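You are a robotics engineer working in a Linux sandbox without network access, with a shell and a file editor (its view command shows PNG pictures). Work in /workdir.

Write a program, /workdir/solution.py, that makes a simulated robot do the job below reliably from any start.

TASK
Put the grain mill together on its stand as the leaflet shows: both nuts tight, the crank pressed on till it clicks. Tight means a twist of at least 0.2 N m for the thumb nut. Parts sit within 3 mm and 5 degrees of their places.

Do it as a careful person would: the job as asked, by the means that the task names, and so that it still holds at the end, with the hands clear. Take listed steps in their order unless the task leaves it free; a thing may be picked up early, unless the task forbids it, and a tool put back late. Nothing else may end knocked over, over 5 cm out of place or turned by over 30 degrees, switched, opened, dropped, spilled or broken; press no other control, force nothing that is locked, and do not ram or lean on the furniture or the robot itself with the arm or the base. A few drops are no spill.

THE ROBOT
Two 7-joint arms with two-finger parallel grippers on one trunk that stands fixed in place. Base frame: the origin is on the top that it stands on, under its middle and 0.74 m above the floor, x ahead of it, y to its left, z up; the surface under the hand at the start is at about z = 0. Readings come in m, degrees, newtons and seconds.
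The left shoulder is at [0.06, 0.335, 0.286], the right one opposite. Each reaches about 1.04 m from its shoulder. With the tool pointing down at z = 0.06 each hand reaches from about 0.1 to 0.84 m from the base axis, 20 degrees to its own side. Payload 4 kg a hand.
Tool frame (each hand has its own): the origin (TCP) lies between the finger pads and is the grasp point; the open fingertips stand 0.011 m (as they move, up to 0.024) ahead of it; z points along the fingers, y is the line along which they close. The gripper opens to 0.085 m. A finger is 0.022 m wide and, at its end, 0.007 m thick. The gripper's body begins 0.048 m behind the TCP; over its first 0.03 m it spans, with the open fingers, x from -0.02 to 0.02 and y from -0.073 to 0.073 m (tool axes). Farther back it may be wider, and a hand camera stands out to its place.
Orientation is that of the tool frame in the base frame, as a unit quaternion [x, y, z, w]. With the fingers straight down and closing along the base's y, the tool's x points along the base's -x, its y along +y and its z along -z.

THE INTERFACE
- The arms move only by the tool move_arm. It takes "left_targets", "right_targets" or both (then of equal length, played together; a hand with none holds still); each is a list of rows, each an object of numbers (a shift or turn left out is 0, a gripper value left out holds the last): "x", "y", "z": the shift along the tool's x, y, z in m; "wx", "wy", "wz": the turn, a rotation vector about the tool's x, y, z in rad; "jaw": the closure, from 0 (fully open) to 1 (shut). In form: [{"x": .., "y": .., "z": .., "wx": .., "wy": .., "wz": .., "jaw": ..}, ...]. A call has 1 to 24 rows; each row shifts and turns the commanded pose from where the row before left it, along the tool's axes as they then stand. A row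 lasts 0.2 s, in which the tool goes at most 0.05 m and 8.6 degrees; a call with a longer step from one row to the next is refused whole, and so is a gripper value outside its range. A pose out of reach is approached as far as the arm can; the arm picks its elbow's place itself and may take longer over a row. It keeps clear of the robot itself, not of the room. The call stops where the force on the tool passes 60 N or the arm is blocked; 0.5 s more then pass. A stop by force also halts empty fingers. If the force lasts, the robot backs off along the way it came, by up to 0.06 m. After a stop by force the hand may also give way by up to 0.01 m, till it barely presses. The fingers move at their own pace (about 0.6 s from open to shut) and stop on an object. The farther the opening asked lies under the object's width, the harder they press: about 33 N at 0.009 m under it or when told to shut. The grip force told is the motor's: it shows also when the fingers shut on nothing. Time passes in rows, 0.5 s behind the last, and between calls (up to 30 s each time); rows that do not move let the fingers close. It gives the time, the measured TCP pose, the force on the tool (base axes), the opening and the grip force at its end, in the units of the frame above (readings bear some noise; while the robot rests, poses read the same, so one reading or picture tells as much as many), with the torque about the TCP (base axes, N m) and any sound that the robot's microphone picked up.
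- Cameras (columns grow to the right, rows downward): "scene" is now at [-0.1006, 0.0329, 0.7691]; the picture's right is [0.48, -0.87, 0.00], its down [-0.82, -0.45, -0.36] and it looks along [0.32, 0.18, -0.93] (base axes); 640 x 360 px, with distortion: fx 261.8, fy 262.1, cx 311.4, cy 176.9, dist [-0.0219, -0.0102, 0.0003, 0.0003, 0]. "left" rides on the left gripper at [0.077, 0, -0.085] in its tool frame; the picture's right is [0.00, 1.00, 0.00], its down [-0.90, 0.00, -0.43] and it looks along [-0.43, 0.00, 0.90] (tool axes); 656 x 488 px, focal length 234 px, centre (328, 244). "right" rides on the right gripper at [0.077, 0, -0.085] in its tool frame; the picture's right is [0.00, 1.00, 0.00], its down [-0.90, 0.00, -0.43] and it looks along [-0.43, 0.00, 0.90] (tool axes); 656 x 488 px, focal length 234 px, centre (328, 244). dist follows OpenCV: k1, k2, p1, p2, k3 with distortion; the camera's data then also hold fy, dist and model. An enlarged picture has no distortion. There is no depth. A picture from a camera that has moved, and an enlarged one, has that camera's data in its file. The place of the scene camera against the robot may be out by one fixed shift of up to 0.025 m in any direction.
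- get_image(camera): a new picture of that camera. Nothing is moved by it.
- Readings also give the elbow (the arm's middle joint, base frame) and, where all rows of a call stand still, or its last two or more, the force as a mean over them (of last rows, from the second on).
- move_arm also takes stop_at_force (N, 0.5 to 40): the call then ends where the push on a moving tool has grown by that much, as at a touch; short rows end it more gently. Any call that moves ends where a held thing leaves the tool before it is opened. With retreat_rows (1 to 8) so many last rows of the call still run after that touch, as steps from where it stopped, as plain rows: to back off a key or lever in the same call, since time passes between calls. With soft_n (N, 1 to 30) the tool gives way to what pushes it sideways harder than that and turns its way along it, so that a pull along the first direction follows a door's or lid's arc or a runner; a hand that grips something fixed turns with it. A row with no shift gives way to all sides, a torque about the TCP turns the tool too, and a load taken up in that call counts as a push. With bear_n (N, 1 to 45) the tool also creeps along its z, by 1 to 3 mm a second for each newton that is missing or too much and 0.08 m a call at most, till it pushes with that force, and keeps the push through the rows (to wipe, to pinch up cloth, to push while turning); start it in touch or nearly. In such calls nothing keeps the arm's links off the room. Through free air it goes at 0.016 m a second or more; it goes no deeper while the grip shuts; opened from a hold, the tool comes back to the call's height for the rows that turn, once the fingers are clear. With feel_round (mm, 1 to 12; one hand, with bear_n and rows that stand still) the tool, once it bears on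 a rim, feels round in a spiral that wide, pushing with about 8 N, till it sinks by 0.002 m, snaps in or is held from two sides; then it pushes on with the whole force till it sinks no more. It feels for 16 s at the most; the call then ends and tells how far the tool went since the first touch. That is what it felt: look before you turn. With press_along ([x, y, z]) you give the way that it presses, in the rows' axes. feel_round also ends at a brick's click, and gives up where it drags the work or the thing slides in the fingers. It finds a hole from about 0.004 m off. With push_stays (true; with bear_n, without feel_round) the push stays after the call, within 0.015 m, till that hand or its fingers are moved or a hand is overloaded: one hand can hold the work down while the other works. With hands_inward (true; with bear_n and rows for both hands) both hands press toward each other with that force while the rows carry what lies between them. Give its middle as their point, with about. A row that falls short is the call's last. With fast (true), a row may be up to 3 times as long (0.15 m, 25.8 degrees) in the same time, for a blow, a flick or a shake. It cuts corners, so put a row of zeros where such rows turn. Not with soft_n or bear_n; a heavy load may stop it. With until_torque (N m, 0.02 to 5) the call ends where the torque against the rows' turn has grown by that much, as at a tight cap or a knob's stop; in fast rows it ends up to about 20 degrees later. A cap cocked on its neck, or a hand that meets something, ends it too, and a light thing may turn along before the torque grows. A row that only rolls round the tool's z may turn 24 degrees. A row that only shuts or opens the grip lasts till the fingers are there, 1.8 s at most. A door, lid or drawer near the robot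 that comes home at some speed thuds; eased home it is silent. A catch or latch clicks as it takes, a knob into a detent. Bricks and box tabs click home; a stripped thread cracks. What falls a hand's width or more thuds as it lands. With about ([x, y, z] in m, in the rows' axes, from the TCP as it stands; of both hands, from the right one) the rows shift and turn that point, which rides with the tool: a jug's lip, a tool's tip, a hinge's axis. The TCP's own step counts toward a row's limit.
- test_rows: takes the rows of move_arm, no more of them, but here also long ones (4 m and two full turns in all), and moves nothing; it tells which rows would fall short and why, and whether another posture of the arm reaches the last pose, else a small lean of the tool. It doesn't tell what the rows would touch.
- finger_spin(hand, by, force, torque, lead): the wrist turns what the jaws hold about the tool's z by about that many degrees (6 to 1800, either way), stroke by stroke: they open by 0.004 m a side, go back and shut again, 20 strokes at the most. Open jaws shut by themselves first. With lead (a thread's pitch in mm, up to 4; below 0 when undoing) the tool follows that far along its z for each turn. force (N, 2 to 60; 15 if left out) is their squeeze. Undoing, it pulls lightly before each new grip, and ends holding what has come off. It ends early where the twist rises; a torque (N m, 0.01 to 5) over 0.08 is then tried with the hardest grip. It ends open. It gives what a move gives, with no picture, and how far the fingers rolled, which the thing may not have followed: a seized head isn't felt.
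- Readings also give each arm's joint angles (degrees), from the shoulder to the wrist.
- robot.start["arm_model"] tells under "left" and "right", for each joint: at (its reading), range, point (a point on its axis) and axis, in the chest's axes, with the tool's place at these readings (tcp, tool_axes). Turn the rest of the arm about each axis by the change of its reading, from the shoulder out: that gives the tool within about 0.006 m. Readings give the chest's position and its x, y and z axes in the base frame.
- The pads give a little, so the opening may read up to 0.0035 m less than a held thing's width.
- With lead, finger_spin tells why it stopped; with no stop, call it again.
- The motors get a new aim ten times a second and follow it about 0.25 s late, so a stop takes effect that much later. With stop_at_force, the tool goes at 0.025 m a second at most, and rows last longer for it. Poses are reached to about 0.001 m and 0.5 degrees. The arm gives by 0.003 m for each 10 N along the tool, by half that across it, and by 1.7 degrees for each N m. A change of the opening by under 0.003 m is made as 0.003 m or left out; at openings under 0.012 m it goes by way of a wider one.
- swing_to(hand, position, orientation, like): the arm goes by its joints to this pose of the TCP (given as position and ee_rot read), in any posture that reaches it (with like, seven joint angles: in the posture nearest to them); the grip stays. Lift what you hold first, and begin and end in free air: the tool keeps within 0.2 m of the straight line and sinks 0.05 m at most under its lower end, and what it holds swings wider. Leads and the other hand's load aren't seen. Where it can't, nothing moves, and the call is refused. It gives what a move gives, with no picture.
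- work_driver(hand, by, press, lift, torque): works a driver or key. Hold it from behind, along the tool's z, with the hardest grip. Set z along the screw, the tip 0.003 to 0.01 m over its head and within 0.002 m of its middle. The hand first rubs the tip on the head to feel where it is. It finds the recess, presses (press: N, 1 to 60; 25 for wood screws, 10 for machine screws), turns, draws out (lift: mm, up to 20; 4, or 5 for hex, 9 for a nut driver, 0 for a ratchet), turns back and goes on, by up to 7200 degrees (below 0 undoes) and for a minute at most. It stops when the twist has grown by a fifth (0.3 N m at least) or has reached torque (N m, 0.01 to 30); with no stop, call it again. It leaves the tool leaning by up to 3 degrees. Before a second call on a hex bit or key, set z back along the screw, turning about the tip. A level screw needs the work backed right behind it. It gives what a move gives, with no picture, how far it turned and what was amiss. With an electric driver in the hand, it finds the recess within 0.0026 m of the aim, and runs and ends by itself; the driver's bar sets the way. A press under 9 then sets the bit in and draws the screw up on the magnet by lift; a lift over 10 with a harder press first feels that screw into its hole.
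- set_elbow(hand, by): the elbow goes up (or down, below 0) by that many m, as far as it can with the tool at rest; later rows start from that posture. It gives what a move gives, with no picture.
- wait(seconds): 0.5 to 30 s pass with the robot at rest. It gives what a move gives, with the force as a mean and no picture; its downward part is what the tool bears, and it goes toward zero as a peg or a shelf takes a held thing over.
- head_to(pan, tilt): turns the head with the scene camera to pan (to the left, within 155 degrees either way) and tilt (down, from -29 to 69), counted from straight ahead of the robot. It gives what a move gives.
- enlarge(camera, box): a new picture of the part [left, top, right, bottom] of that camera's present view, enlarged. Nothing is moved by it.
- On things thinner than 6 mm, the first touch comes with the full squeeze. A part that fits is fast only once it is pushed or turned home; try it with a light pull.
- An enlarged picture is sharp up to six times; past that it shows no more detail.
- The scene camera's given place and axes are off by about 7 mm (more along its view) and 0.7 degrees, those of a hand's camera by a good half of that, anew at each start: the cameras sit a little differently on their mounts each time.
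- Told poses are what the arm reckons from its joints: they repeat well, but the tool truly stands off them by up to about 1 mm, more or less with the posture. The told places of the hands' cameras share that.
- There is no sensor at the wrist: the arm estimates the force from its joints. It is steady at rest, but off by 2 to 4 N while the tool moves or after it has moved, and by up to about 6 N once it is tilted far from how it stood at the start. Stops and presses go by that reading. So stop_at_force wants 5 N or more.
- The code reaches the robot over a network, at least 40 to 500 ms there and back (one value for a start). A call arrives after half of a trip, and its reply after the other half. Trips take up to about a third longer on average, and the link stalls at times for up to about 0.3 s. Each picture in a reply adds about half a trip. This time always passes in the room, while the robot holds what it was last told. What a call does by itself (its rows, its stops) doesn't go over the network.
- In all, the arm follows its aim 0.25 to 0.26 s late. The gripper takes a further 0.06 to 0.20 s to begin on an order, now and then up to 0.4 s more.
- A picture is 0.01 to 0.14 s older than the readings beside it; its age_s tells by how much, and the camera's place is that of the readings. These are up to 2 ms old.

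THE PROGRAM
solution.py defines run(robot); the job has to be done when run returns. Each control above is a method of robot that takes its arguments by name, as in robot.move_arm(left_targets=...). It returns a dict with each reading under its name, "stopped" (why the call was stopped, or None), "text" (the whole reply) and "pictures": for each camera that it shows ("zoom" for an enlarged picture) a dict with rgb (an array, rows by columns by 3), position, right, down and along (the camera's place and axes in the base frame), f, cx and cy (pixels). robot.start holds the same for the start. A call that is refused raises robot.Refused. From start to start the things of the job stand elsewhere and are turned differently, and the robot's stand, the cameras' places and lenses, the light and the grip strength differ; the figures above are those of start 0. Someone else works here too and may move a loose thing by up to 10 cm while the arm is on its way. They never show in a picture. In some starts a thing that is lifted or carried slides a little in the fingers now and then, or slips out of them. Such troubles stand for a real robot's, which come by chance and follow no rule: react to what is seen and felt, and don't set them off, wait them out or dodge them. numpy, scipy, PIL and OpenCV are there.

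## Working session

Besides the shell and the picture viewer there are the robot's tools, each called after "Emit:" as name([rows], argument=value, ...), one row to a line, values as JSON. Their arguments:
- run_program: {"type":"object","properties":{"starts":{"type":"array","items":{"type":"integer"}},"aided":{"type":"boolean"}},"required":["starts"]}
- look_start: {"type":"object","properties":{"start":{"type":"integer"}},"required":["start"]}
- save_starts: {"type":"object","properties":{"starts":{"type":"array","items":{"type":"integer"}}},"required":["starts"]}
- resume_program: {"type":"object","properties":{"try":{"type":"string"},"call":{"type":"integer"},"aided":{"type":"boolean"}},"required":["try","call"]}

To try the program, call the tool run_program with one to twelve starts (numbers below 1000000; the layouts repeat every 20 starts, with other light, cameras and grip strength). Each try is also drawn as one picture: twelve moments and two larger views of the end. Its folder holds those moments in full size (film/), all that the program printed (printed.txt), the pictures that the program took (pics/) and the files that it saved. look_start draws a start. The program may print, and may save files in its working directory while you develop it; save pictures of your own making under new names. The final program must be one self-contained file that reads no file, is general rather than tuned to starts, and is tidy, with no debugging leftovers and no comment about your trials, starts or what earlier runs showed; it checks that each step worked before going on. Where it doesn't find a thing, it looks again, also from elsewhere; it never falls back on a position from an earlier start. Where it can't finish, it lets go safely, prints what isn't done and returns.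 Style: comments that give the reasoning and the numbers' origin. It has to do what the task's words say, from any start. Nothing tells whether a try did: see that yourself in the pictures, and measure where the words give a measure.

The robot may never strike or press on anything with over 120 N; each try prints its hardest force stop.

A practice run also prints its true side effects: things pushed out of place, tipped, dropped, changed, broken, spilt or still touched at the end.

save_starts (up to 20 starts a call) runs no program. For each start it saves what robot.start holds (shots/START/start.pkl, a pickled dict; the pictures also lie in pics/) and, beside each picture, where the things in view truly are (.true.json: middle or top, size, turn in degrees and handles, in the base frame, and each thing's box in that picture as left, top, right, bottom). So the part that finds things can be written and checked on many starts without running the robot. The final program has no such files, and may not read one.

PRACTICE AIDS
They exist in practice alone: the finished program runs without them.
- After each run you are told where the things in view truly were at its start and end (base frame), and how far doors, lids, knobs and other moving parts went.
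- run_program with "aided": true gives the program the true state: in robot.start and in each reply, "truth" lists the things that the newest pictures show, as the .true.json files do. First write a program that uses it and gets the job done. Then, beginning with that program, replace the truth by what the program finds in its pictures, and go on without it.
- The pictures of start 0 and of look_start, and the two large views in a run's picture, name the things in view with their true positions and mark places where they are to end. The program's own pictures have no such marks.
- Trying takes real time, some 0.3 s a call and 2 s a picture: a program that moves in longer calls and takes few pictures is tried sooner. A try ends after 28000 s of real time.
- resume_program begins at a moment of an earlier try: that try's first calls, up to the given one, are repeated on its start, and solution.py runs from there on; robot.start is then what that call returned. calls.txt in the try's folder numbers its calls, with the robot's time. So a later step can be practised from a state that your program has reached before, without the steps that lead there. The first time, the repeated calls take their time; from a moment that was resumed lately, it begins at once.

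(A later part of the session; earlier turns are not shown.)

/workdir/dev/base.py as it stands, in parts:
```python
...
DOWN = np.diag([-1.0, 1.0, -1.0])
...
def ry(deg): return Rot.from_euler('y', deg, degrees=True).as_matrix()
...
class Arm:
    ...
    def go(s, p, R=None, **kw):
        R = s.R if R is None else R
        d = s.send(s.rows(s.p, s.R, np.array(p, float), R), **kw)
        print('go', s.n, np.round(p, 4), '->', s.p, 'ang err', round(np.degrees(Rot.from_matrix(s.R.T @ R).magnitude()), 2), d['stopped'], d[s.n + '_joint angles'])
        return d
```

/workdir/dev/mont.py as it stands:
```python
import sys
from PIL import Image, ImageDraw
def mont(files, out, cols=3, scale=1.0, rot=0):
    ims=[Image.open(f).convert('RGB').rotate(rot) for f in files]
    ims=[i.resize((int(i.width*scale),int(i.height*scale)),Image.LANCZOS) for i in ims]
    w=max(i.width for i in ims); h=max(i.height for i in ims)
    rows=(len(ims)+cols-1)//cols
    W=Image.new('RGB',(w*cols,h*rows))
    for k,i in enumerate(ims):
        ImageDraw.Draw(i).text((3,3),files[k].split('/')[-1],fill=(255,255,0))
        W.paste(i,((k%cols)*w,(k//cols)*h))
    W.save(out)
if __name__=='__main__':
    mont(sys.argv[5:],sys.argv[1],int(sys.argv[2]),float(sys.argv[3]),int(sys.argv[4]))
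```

View /tmp/m.png

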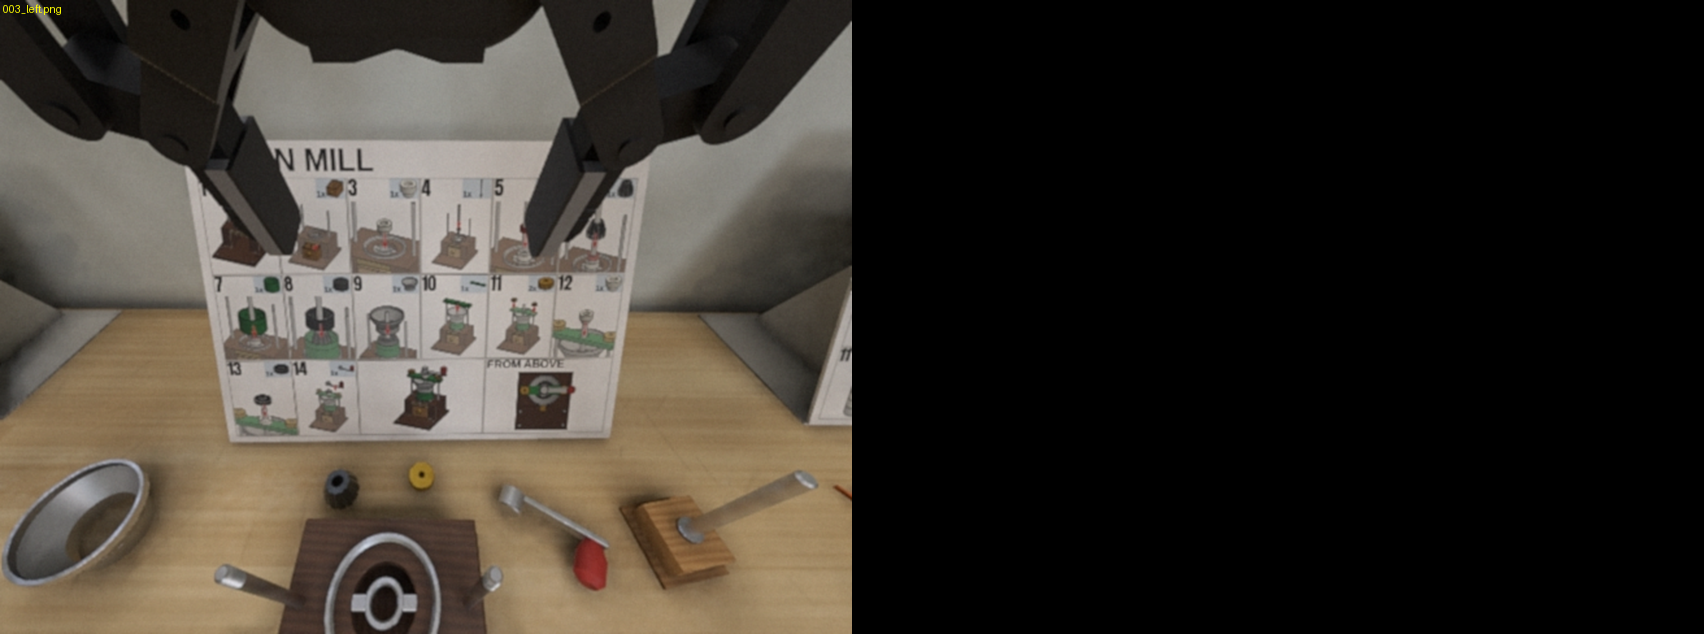

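View /tmp/m2.png

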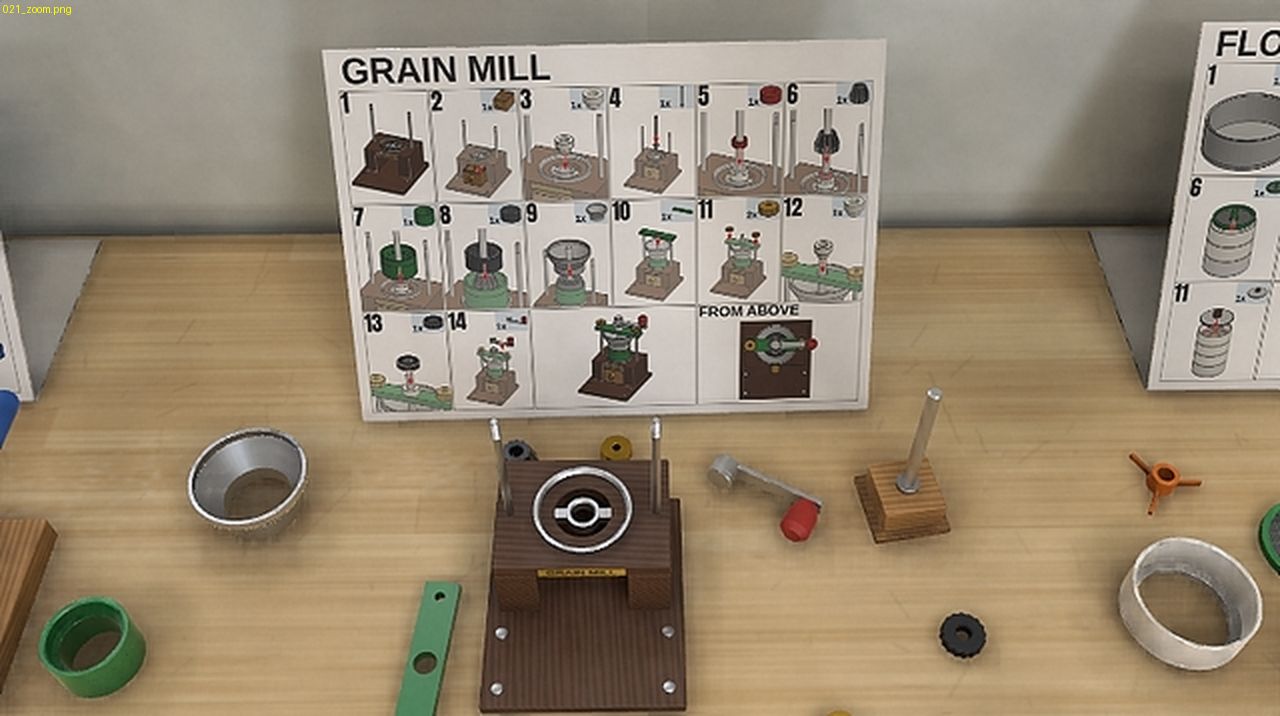

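```bash
cd /workdir; P=runs/002_start0/pics; python3 dev/mont.py /tmp/m.png 3 1 180 $P/016_zoom.png $P/015_zoom.png $P/014_zoom.png $P/012_zoom.png $P/011_zoom.png $P/010_zoom.png
```

```text
(no output)
```

View /tmp/m.png

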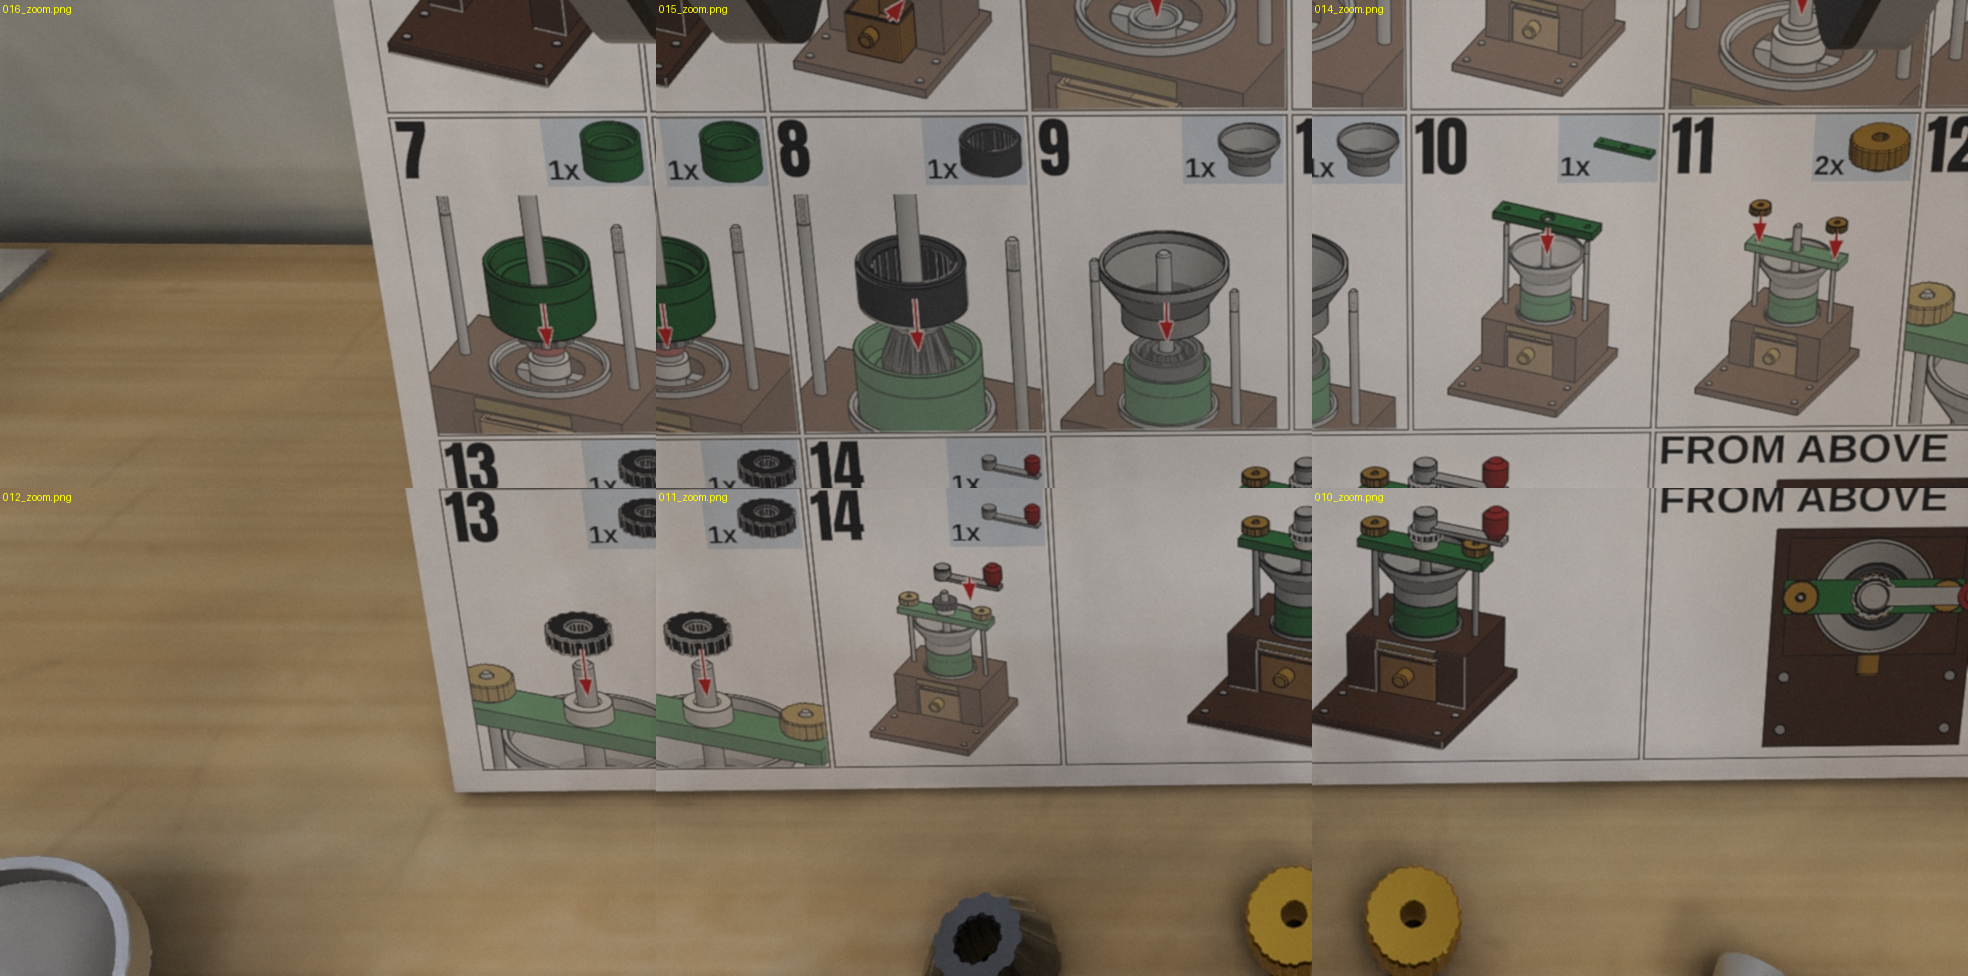

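```bash
cd /workdir; cat >> dev/base.py <<'EOF'

CAM_P = np.array([0.077, 0, -0.085]); CAM_A = np.array([-0.4305, 0, 0.9026])
def project(pic, P):
    d = np.asarray(P, float) - pic['position']
    z = d @ pic['along']
    return np.stack([pic['cx'] + pic['f'] * (d @ pic['right']) / z, pic['cy'] + pic['f'] * (d @ pic['down']) / z], -1), z
def cam_of(arm):
    R = arm.R
    return dict(position=arm.p + R @ CAM_P, right=R @ np.array([0, 1., 0]), down=R @ np.array([-0.9026, 0, -0.4305]), along=R @ CAM_A, f=233.8, cx=328., cy=244.)
def zoom(arm, P, size):
    (u, v), z = project(cam_of(arm), P)
    h = max(41, size / 2 * 233.8 / z); w = h * 656 / 488
    u = np.clip(u, w, 656 - w); v = np.clip(v, h, 488 - h)
    d = arm.r.enlarge(camera=arm.n, box=[float(u - w), float(v - h), float(u + w), float(v + h)])
    return d['pictures']['zoom']
def aim(P, dist, R, off=-20):
    # TCP place from which the camera sees P, off degrees from its axis (below 0: away from the fingers)
    a = np.radians(off)
    ray = np.cos(a) * CAM_A + np.sin(a) * np.array([-0.9026, 0, -0.4305])
    return np.asarray(P) - R @ (CAM_P + dist * ray)
EOF
cat > dev/e2.py <<'EOF'
def run(robot):
    L = Arm(robot, 'left'); R = Arm(robot, 'right')
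    R.go([0.35, -0.4, 0.36], DOWN)
    d = L.go([0.52, 0.10, 0.36], ry(-22) @ DOWN)
    for y in (0.2, 0.135, 0.065):
        zoom(L, [0.645, y, 0.185], 0.085)
    d = L.go([0.52, -0.04, 0.36], ry(-22) @ DOWN)
    for y in (0.0, -0.07, -0.135):
        zoom(L, [0.645, y, 0.185], 0.085)
    zoom(L, [0.58, -0.135, 0.12], 0.1)
    zoom(L, [0.54, -0.11, 0.05], 0.1)
    # stand from the front, top and side
    L.go([0.3, 0.05, 0.3], ry(-22) @ DOWN)
    L.go([0.22, 0.04, 0.16], ry(-30) @ DOWN)
    robot.get_image(camera='left')
    zoom(L, [0.37, 0.04, 0.1], 0.22)
    zoom(L, [0.35, 0.04, 0.04], 0.1)
    zoom(L, [0.39, 0.04, 0.07], 0.06)
    zoom(L, [0.39, 0.09, 0.17], 0.06)
    zoom(L, [0.43, -0.196, 0.08], 0.16)
    zoom(L, [0.243, 0.024, 0.005], 0.03)
    zoom(L, [0.244, -0.126, 0.005], 0.03)
    zoom(L, [0.296, 0.163, 0.005], 0.1)
    L.go([0.3, 0.04, 0.26], DOWN)
    L.go([0.46, 0.04, 0.24], DOWN)
    robot.get_image(camera='left')
    zoom(L, [0.37, 0.04, 0.05], 0.22)
    zoom(L, [0.39, 0.04, 0.07], 0.06)
    zoom(L, [0.466, 0.107, 0.013], 0.04)
    zoom(L, [0.429, -0.084, 0.012], 0.1)
    L.go([0.4, 0.3, 0.22], DOWN)
    zoom(L, [0.433, 0.307, 0.023], 0.1)
    zoom(L, [0.306, 0.397, 0.023], 0.07)
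    zoom(L, [0.141, 0.197, 0.023], 0.12)
    L.go([0.25, 0.2, 0.12], DOWN)
    zoom(L, [0.141, 0.197, 0.023], 0.12)
    zoom(L, [0.306, 0.397, 0.023], 0.07)
    zoom(L, [0.433, 0.307, 0.023], 0.1)
    L.go([0.3, 0.35, 0.3], DOWN)
    R.go([0.27, -0.15, 0.3], DOWN)
    R.go([0.27, -0.15, 0.07], DOWN)
    robot.get_image(camera='right')
    zoom(R, [0.184, -0.13, 0.009], 0.03)
    zoom(R, [0.107, -0.155, 0.009], 0.03)
    zoom(R, [0.168, -0.016, 0.012], 0.06)
    zoom(R, [0.243, 0.024, 0.005], 0.03)
    zoom(R, [0.315, -0.223, 0.005], 0.04)
    zoom(R, [0.429, -0.084, 0.012], 0.1)
    zoom(R, [0.428, -0.196, 0.035], 0.05)
    R.go([0.33, -0.25, 0.17], ry(-25) @ DOWN)
    zoom(R, [0.428, -0.196, 0.135], 0.04)
    zoom(R, [0.428, -0.196, 0.08], 0.15)
    R.go([0.35, -0.2, 0.25], DOWN)
    R.go([0.5, -0.196, 0.22], DOWN)
    zoom(R, [0.428, -0.196, 0.148], 0.03)
    zoom(R, [0.429, -0.084, 0.012], 0.1)
EOF
cat dev/base.py dev/e2.py > solution.py
```

```text
(no output)
```

Emit:
run_program(starts=[0])

```text
start 0: the program ran to its end; ended at 36 s after 55 calls; force stops 0; side effects: none; picture: runs/003_start0/film.png
truly, at the start (base frame, m): flour bin middle [0.141, 0.197, 0.023], turned -94.0 degrees; bush middle [0.184, -0.13, 0.009], turned -147.0 degrees; spindle middle [0.428, -0.196, 0.081], turned -81.0 degrees; spacer middle [0.243, 0.024, 0.005], turned 146.0 degrees; cone burr middle [0.466, 0.107, 0.013], turned 19.0 degrees; burr housing middle [0.306, 0.397, 0.019], turned 127.0 degrees; ring burr middle [0.168, -0.016, 0.012], turned 163.0 degrees; hopper middle [0.433, 0.307, 0.023], turned -106.0 degrees; bridge middle [0.296, 0.163, 0.005], turned -6.0 degrees; bush middle [0.107, -0.155, 0.009], turned -170.0 degrees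; setting ring middle [0.315, -0.223, 0.005], turned 7.0 degrees; thumb nut middle [0.477, 0.028, 0.007], turned -168.0 degrees; thumb nut middle [0.244, -0.126, 0.007], turned 91.0 degrees; crank middle [0.429, -0.084, 0.012], turned -120.0 degrees; spindle holder middle [0.428, -0.196, 0.015], turned -81.0 degrees; grain mill leaflet middle [0.613, 0.031, 0.133], turned -89.0 degrees
truly, at the end (base frame, m): flour bin middle [0.141, 0.197, 0.023], turned -94.0 degrees; bush middle [0.184, -0.13, 0.009], turned -147.0 degrees; spindle middle [0.428, -0.196, 0.081], turned -81.0 degrees; spacer middle [0.243, 0.024, 0.005], turned 146.0 degrees; cone burr middle [0.466, 0.107, 0.013], turned 19.0 degrees; burr housing middle [0.306, 0.397, 0.019], turned 127.0 degrees; ring burr middle [0.168, -0.016, 0.012], turned 163.0 degrees; hopper middle [0.433, 0.307, 0.023], turned -106.0 degrees; bridge middle [0.296, 0.163, 0.005], turned -6.0 degrees; bush middle [0.107, -0.155, 0.009], turned -170.0 degrees; setting ring middle [0.315, -0.223, 0.005], turned 7.0 degrees; thumb nut middle [0.477, 0.028, 0.007], turned -168.0 degrees; thumb nut middle [0.244, -0.126, 0.007], turned 91.0 degrees; crank middle [0.429, -0.084, 0.012], turned -120.0 degrees; spindle holder middle [0.428, -0.196, 0.015], turned -81.0 degrees; long bolt middle [0.31, 0.495, 0.083], turned -90.0 degrees
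go right [ 0.35 -0.4   0.36] -> [ 0.3498 -0.4001  0.3601] ang err 0.2 None [-80.8, 35.0, -111.3, 97.2, 32.5, 95.8, 149.1]
go left [0.52 0.1  0.36] -> [0.5203 0.0997 0.3598] ang err 0.57 None [13.6, 16.7, -27.3, 83.0, 23.0, 66.5, 134.7]
go left [ 0.52 -0.04  0.36] -> [ 0.5199 -0.0389  0.3609] ang err 0.78 None [32.3, 28.9, -26.8, 65.7, 31.9, 75.9, 120.5]
go left [0.3  0.05 0.3 ] -> [0.3001 0.0503 0.3   ] ang err 0.01 None [34.1, 3.5, -33.3, 109.3, 25.5, 61.4, 101.6]
go left [0.22 0.04 0.16] -> [0.2189 0.0404 0.1609] ang err 0.26 None [74.4, 17.2, -17.8, 129.7, 50.9, 47.9, 48.8]
go left [0.3  0.04 0.26] -> [0.3004 0.0397 0.2603] ang err 0.54 None [17.2, 16.7, -41.8, 100.5, 11.5, 67.2, 118.2]
go left [0.46 0.04 0.24] -> [0.4597 0.0405 0.2394] ang err 0.16 None [14.3, 32.8, -36.2, 81.1, 19.8, 72.5, 127.8]
go left [0.4  0.3  0.22] -> [0.3995 0.2995 0.2207] ang err 0.16 None [-26.7, 14.0, -38.3, 111.2, 10.3, 58.2, 163.7]
go left [0.25 0.2  0.12] -> [0.2493 0.2    0.1199] ang err 0.26 None [-0.9, 13.7, -41.0, 138.9, 17.5, 31.9, 125.7]
go left [0.3  0.35 0.3 ] -> [0.3013 0.3509 0.2993] ang err 0.16 None [38.1, -11.3, 35.8, 116.1, 6.7, 73.2, 175.2]
go right [ 0.27 -0.15  0.3 ] -> [ 0.2689 -0.1502  0.2995] ang err 0.58 None [-59.0, 6.0, -103.5, 109.4, 6.3, 72.5, 133.9]
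go right [ 0.27 -0.15  0.07] -> [ 0.2704 -0.1491  0.0701] ang err 0.43 None [-122.3, -25.1, -151.4, 135.3, -29.0, 25.3, 175.0]
go right [ 0.33 -0.25  0.17] -> [ 0.3267 -0.2423  0.1652] ang err 1.48 None [-54.5, -2.2, -79.6, 145.2, 28.9, 15.7, 127.9]
go right [ 0.35 -0.2   0.25] -> [ 0.3506 -0.1999  0.2497] ang err 0.26 None [-28.0, 12.7, -61.1, 110.7, 12.5, 63.8, 141.9]
go right [ 0.5   -0.196  0.22 ] -> [ 0.5003 -0.1965  0.2189] ang err 0.5 None [-14.3, 34.3, -50.5, 89.6, 27.5, 69.7, 138.6]
```

```bash
cd /workdir; P=runs/003_start0/pics; F=($(ls $P/*.png | grep -v 000_)); echo ${F[@]}; python3 dev/mont.py /tmp/m.png 4 0.75 180 ${F[@]:0:8};  python3 dev/mont.py /tmp/m2.png 3 1 180 ${F[@]:8:9}
```

```text
runs/003_start0/pics/003_zoom.png runs/003_start0/pics/004_zoom.png runs/003_start0/pics/005_zoom.png runs/003_start0/pics/008_zoom.png runs/003_start0/pics/009_zoom.png runs/003_start0/pics/010_zoom.png runs/003_start0/pics/011_zoom.png runs/003_start0/pics/012_zoom.png runs/003_start0/pics/015_left.png runs/003_start0/pics/016_zoom.png runs/003_start0/pics/017_zoom.png runs/003_start0/pics/019_zoom.png runs/003_start0/pics/020_zoom.png runs/003_start0/pics/021_zoom.png runs/003_start0/pics/022_zoom.png runs/003_start0/pics/023_zoom.png runs/003_start0/pics/024_zoom.png runs/003_start0/pics/027_left.png runs/003_start0/pics/028_zoom.png runs/003_start0/pics/030_zoom.png runs/003_start0/pics/031_zoom.png runs/003_start0/pics/032_zoom.png runs/003_start0/pics/034_zoom.png runs/003_start0/pics/035_zoom.png runs/003_start0/pics/036_zoom.png runs/003_start0/pics/039_zoom.png runs/003_start0/pics/040_zoom.png runs/003_start0/pics/041_zoom.png runs/003_start0/pics/046_right.png runs/003_start0/pics/047_zoom.png runs/003_start0/pics/048_zoom.png runs/003_start0/pics/049_zoom.png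 runs/003_start0/pics/050_zoom.png runs/003_start0/pics/051_zoom.png runs/003_start0/pics/052_zoom.png runs/003_start0/pics/053_zoom.png runs/003_start0/pics/056_zoom.png runs/003_start0/pics/057_zoom.png runs/003_start0/pics/060_zoom.png runs/003_start0/pics/061_zoom.png
```

View /tmp/m.png

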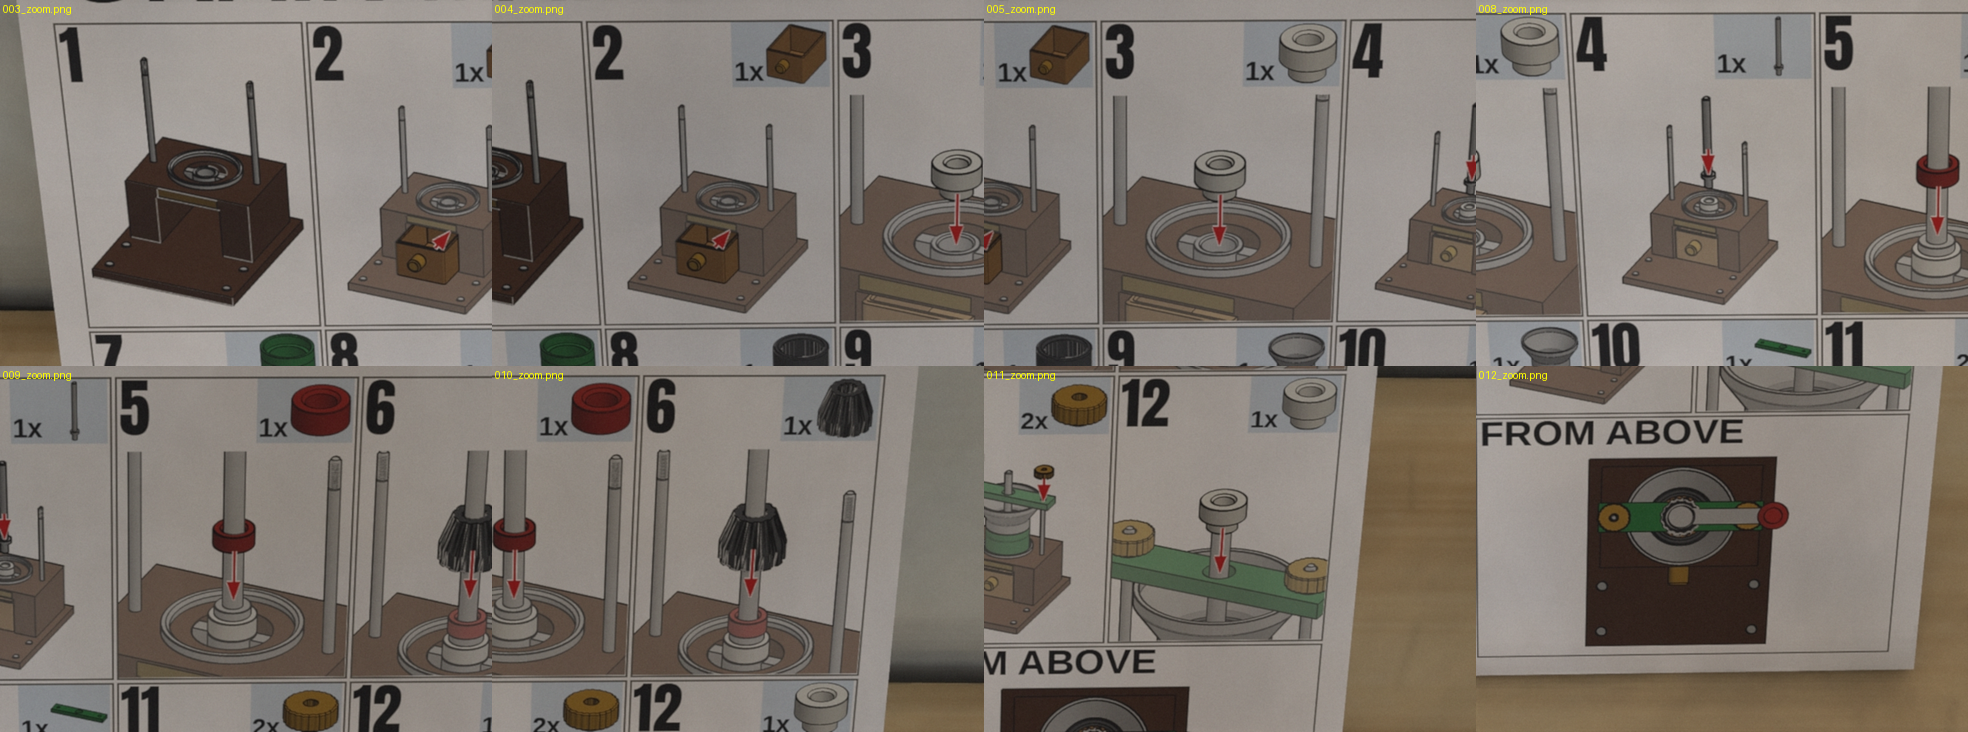

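View /tmp/m2.png

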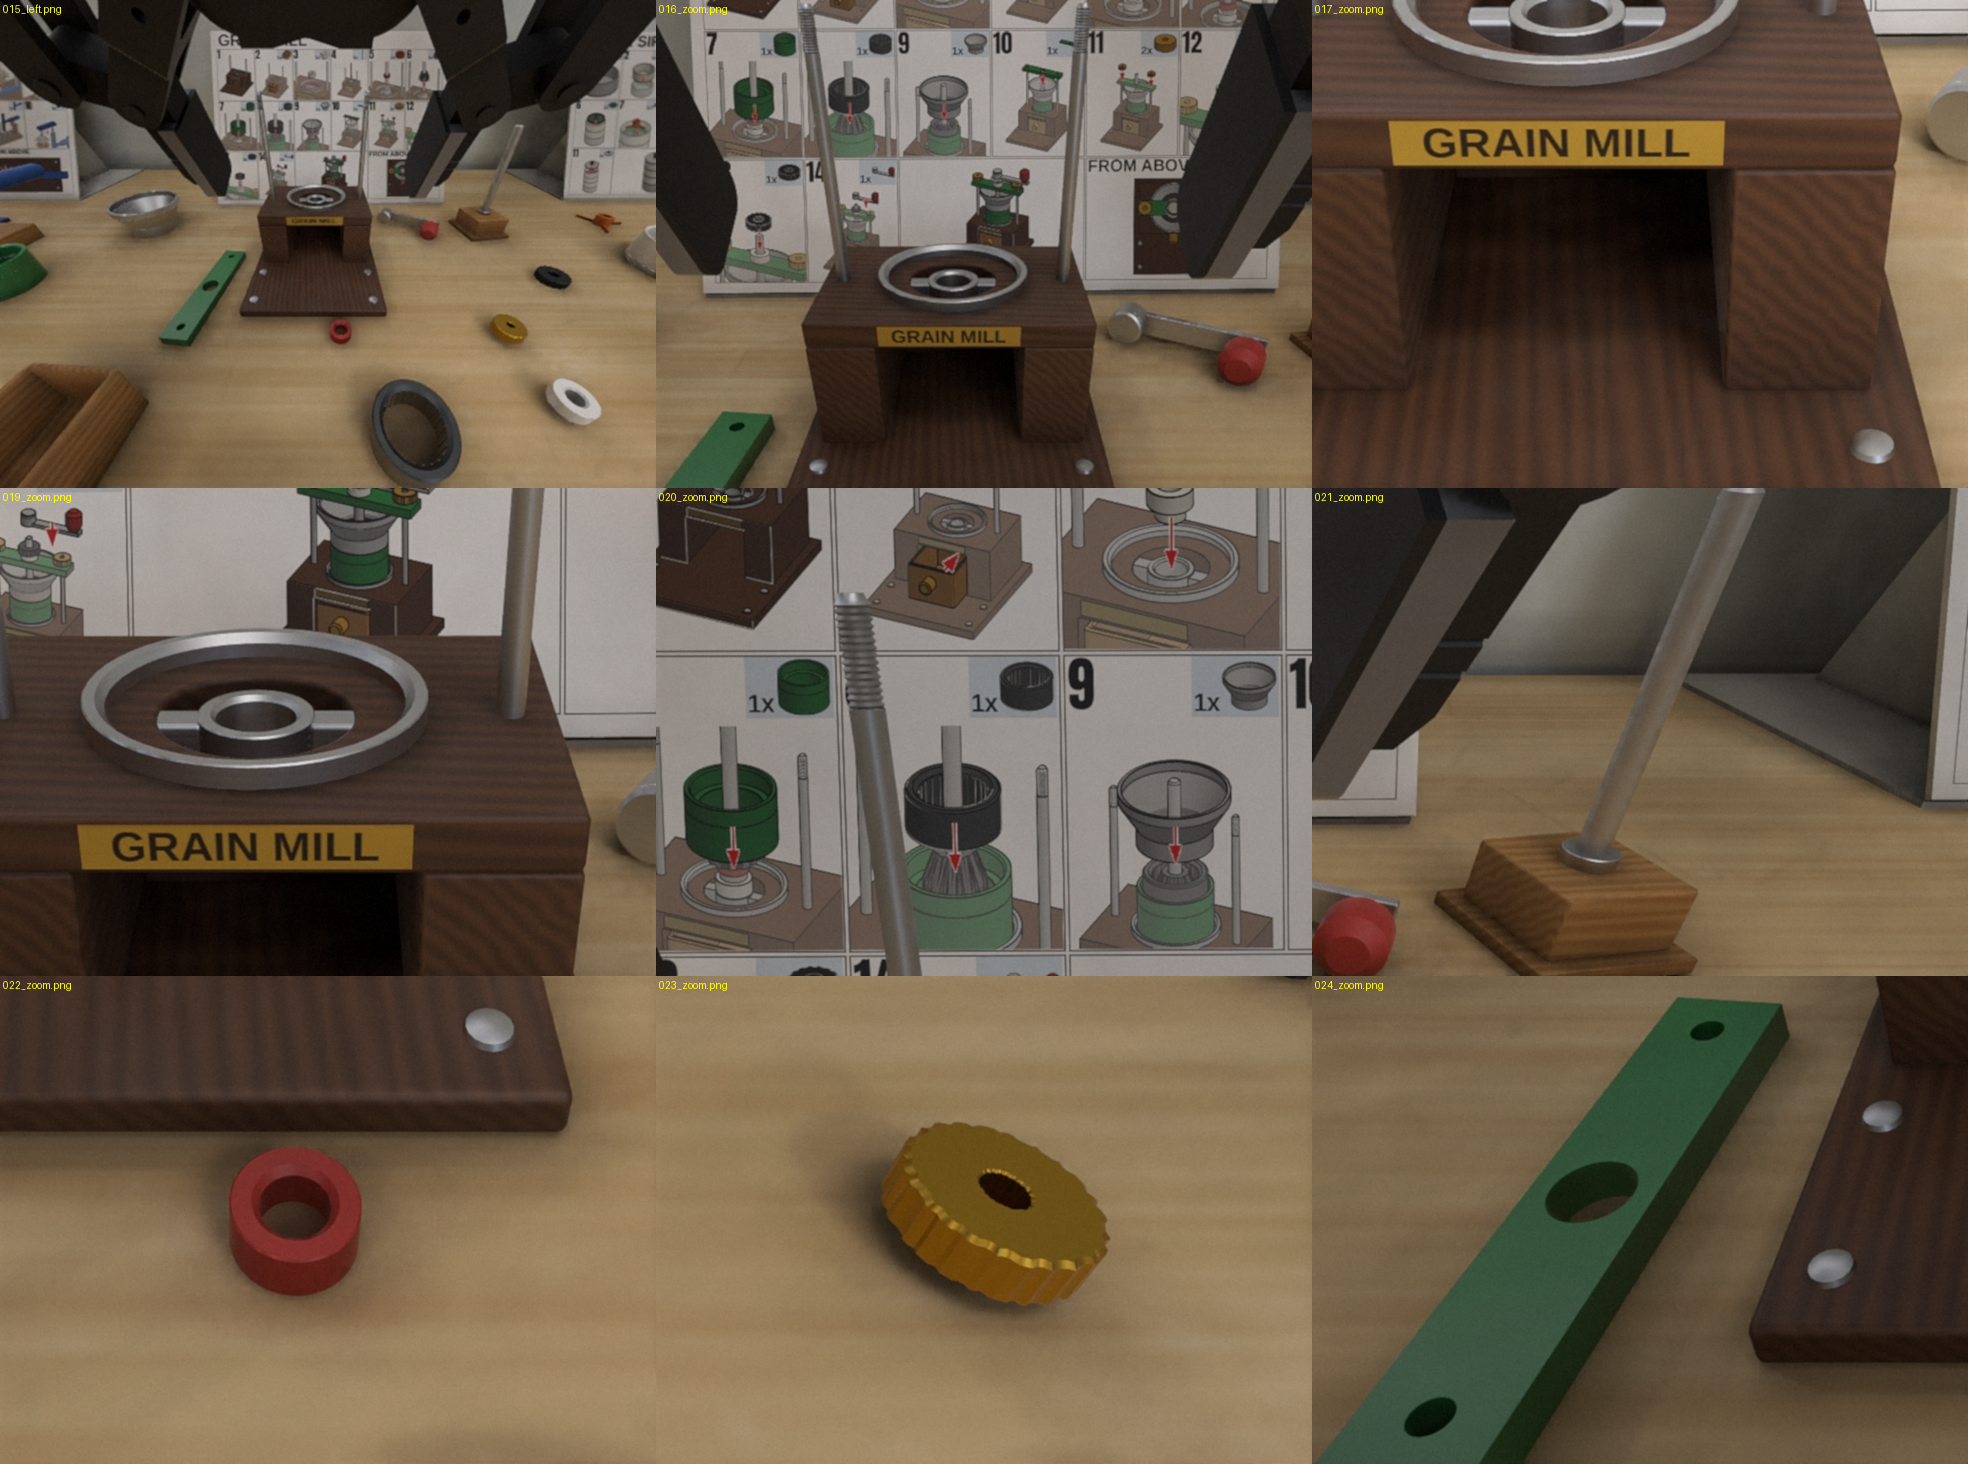

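```bash
cd /workdir; P=runs/003_start0/pics; F=($(ls $P/*.png | grep -v 000_)); python3 dev/mont.py /tmp/m.png 4 0.75 180 ${F[@]:17:11};  python3 dev/mont.py /tmp/m2.png 4 0.75 180 ${F[@]:28:12}
```

```text
(no output)
```

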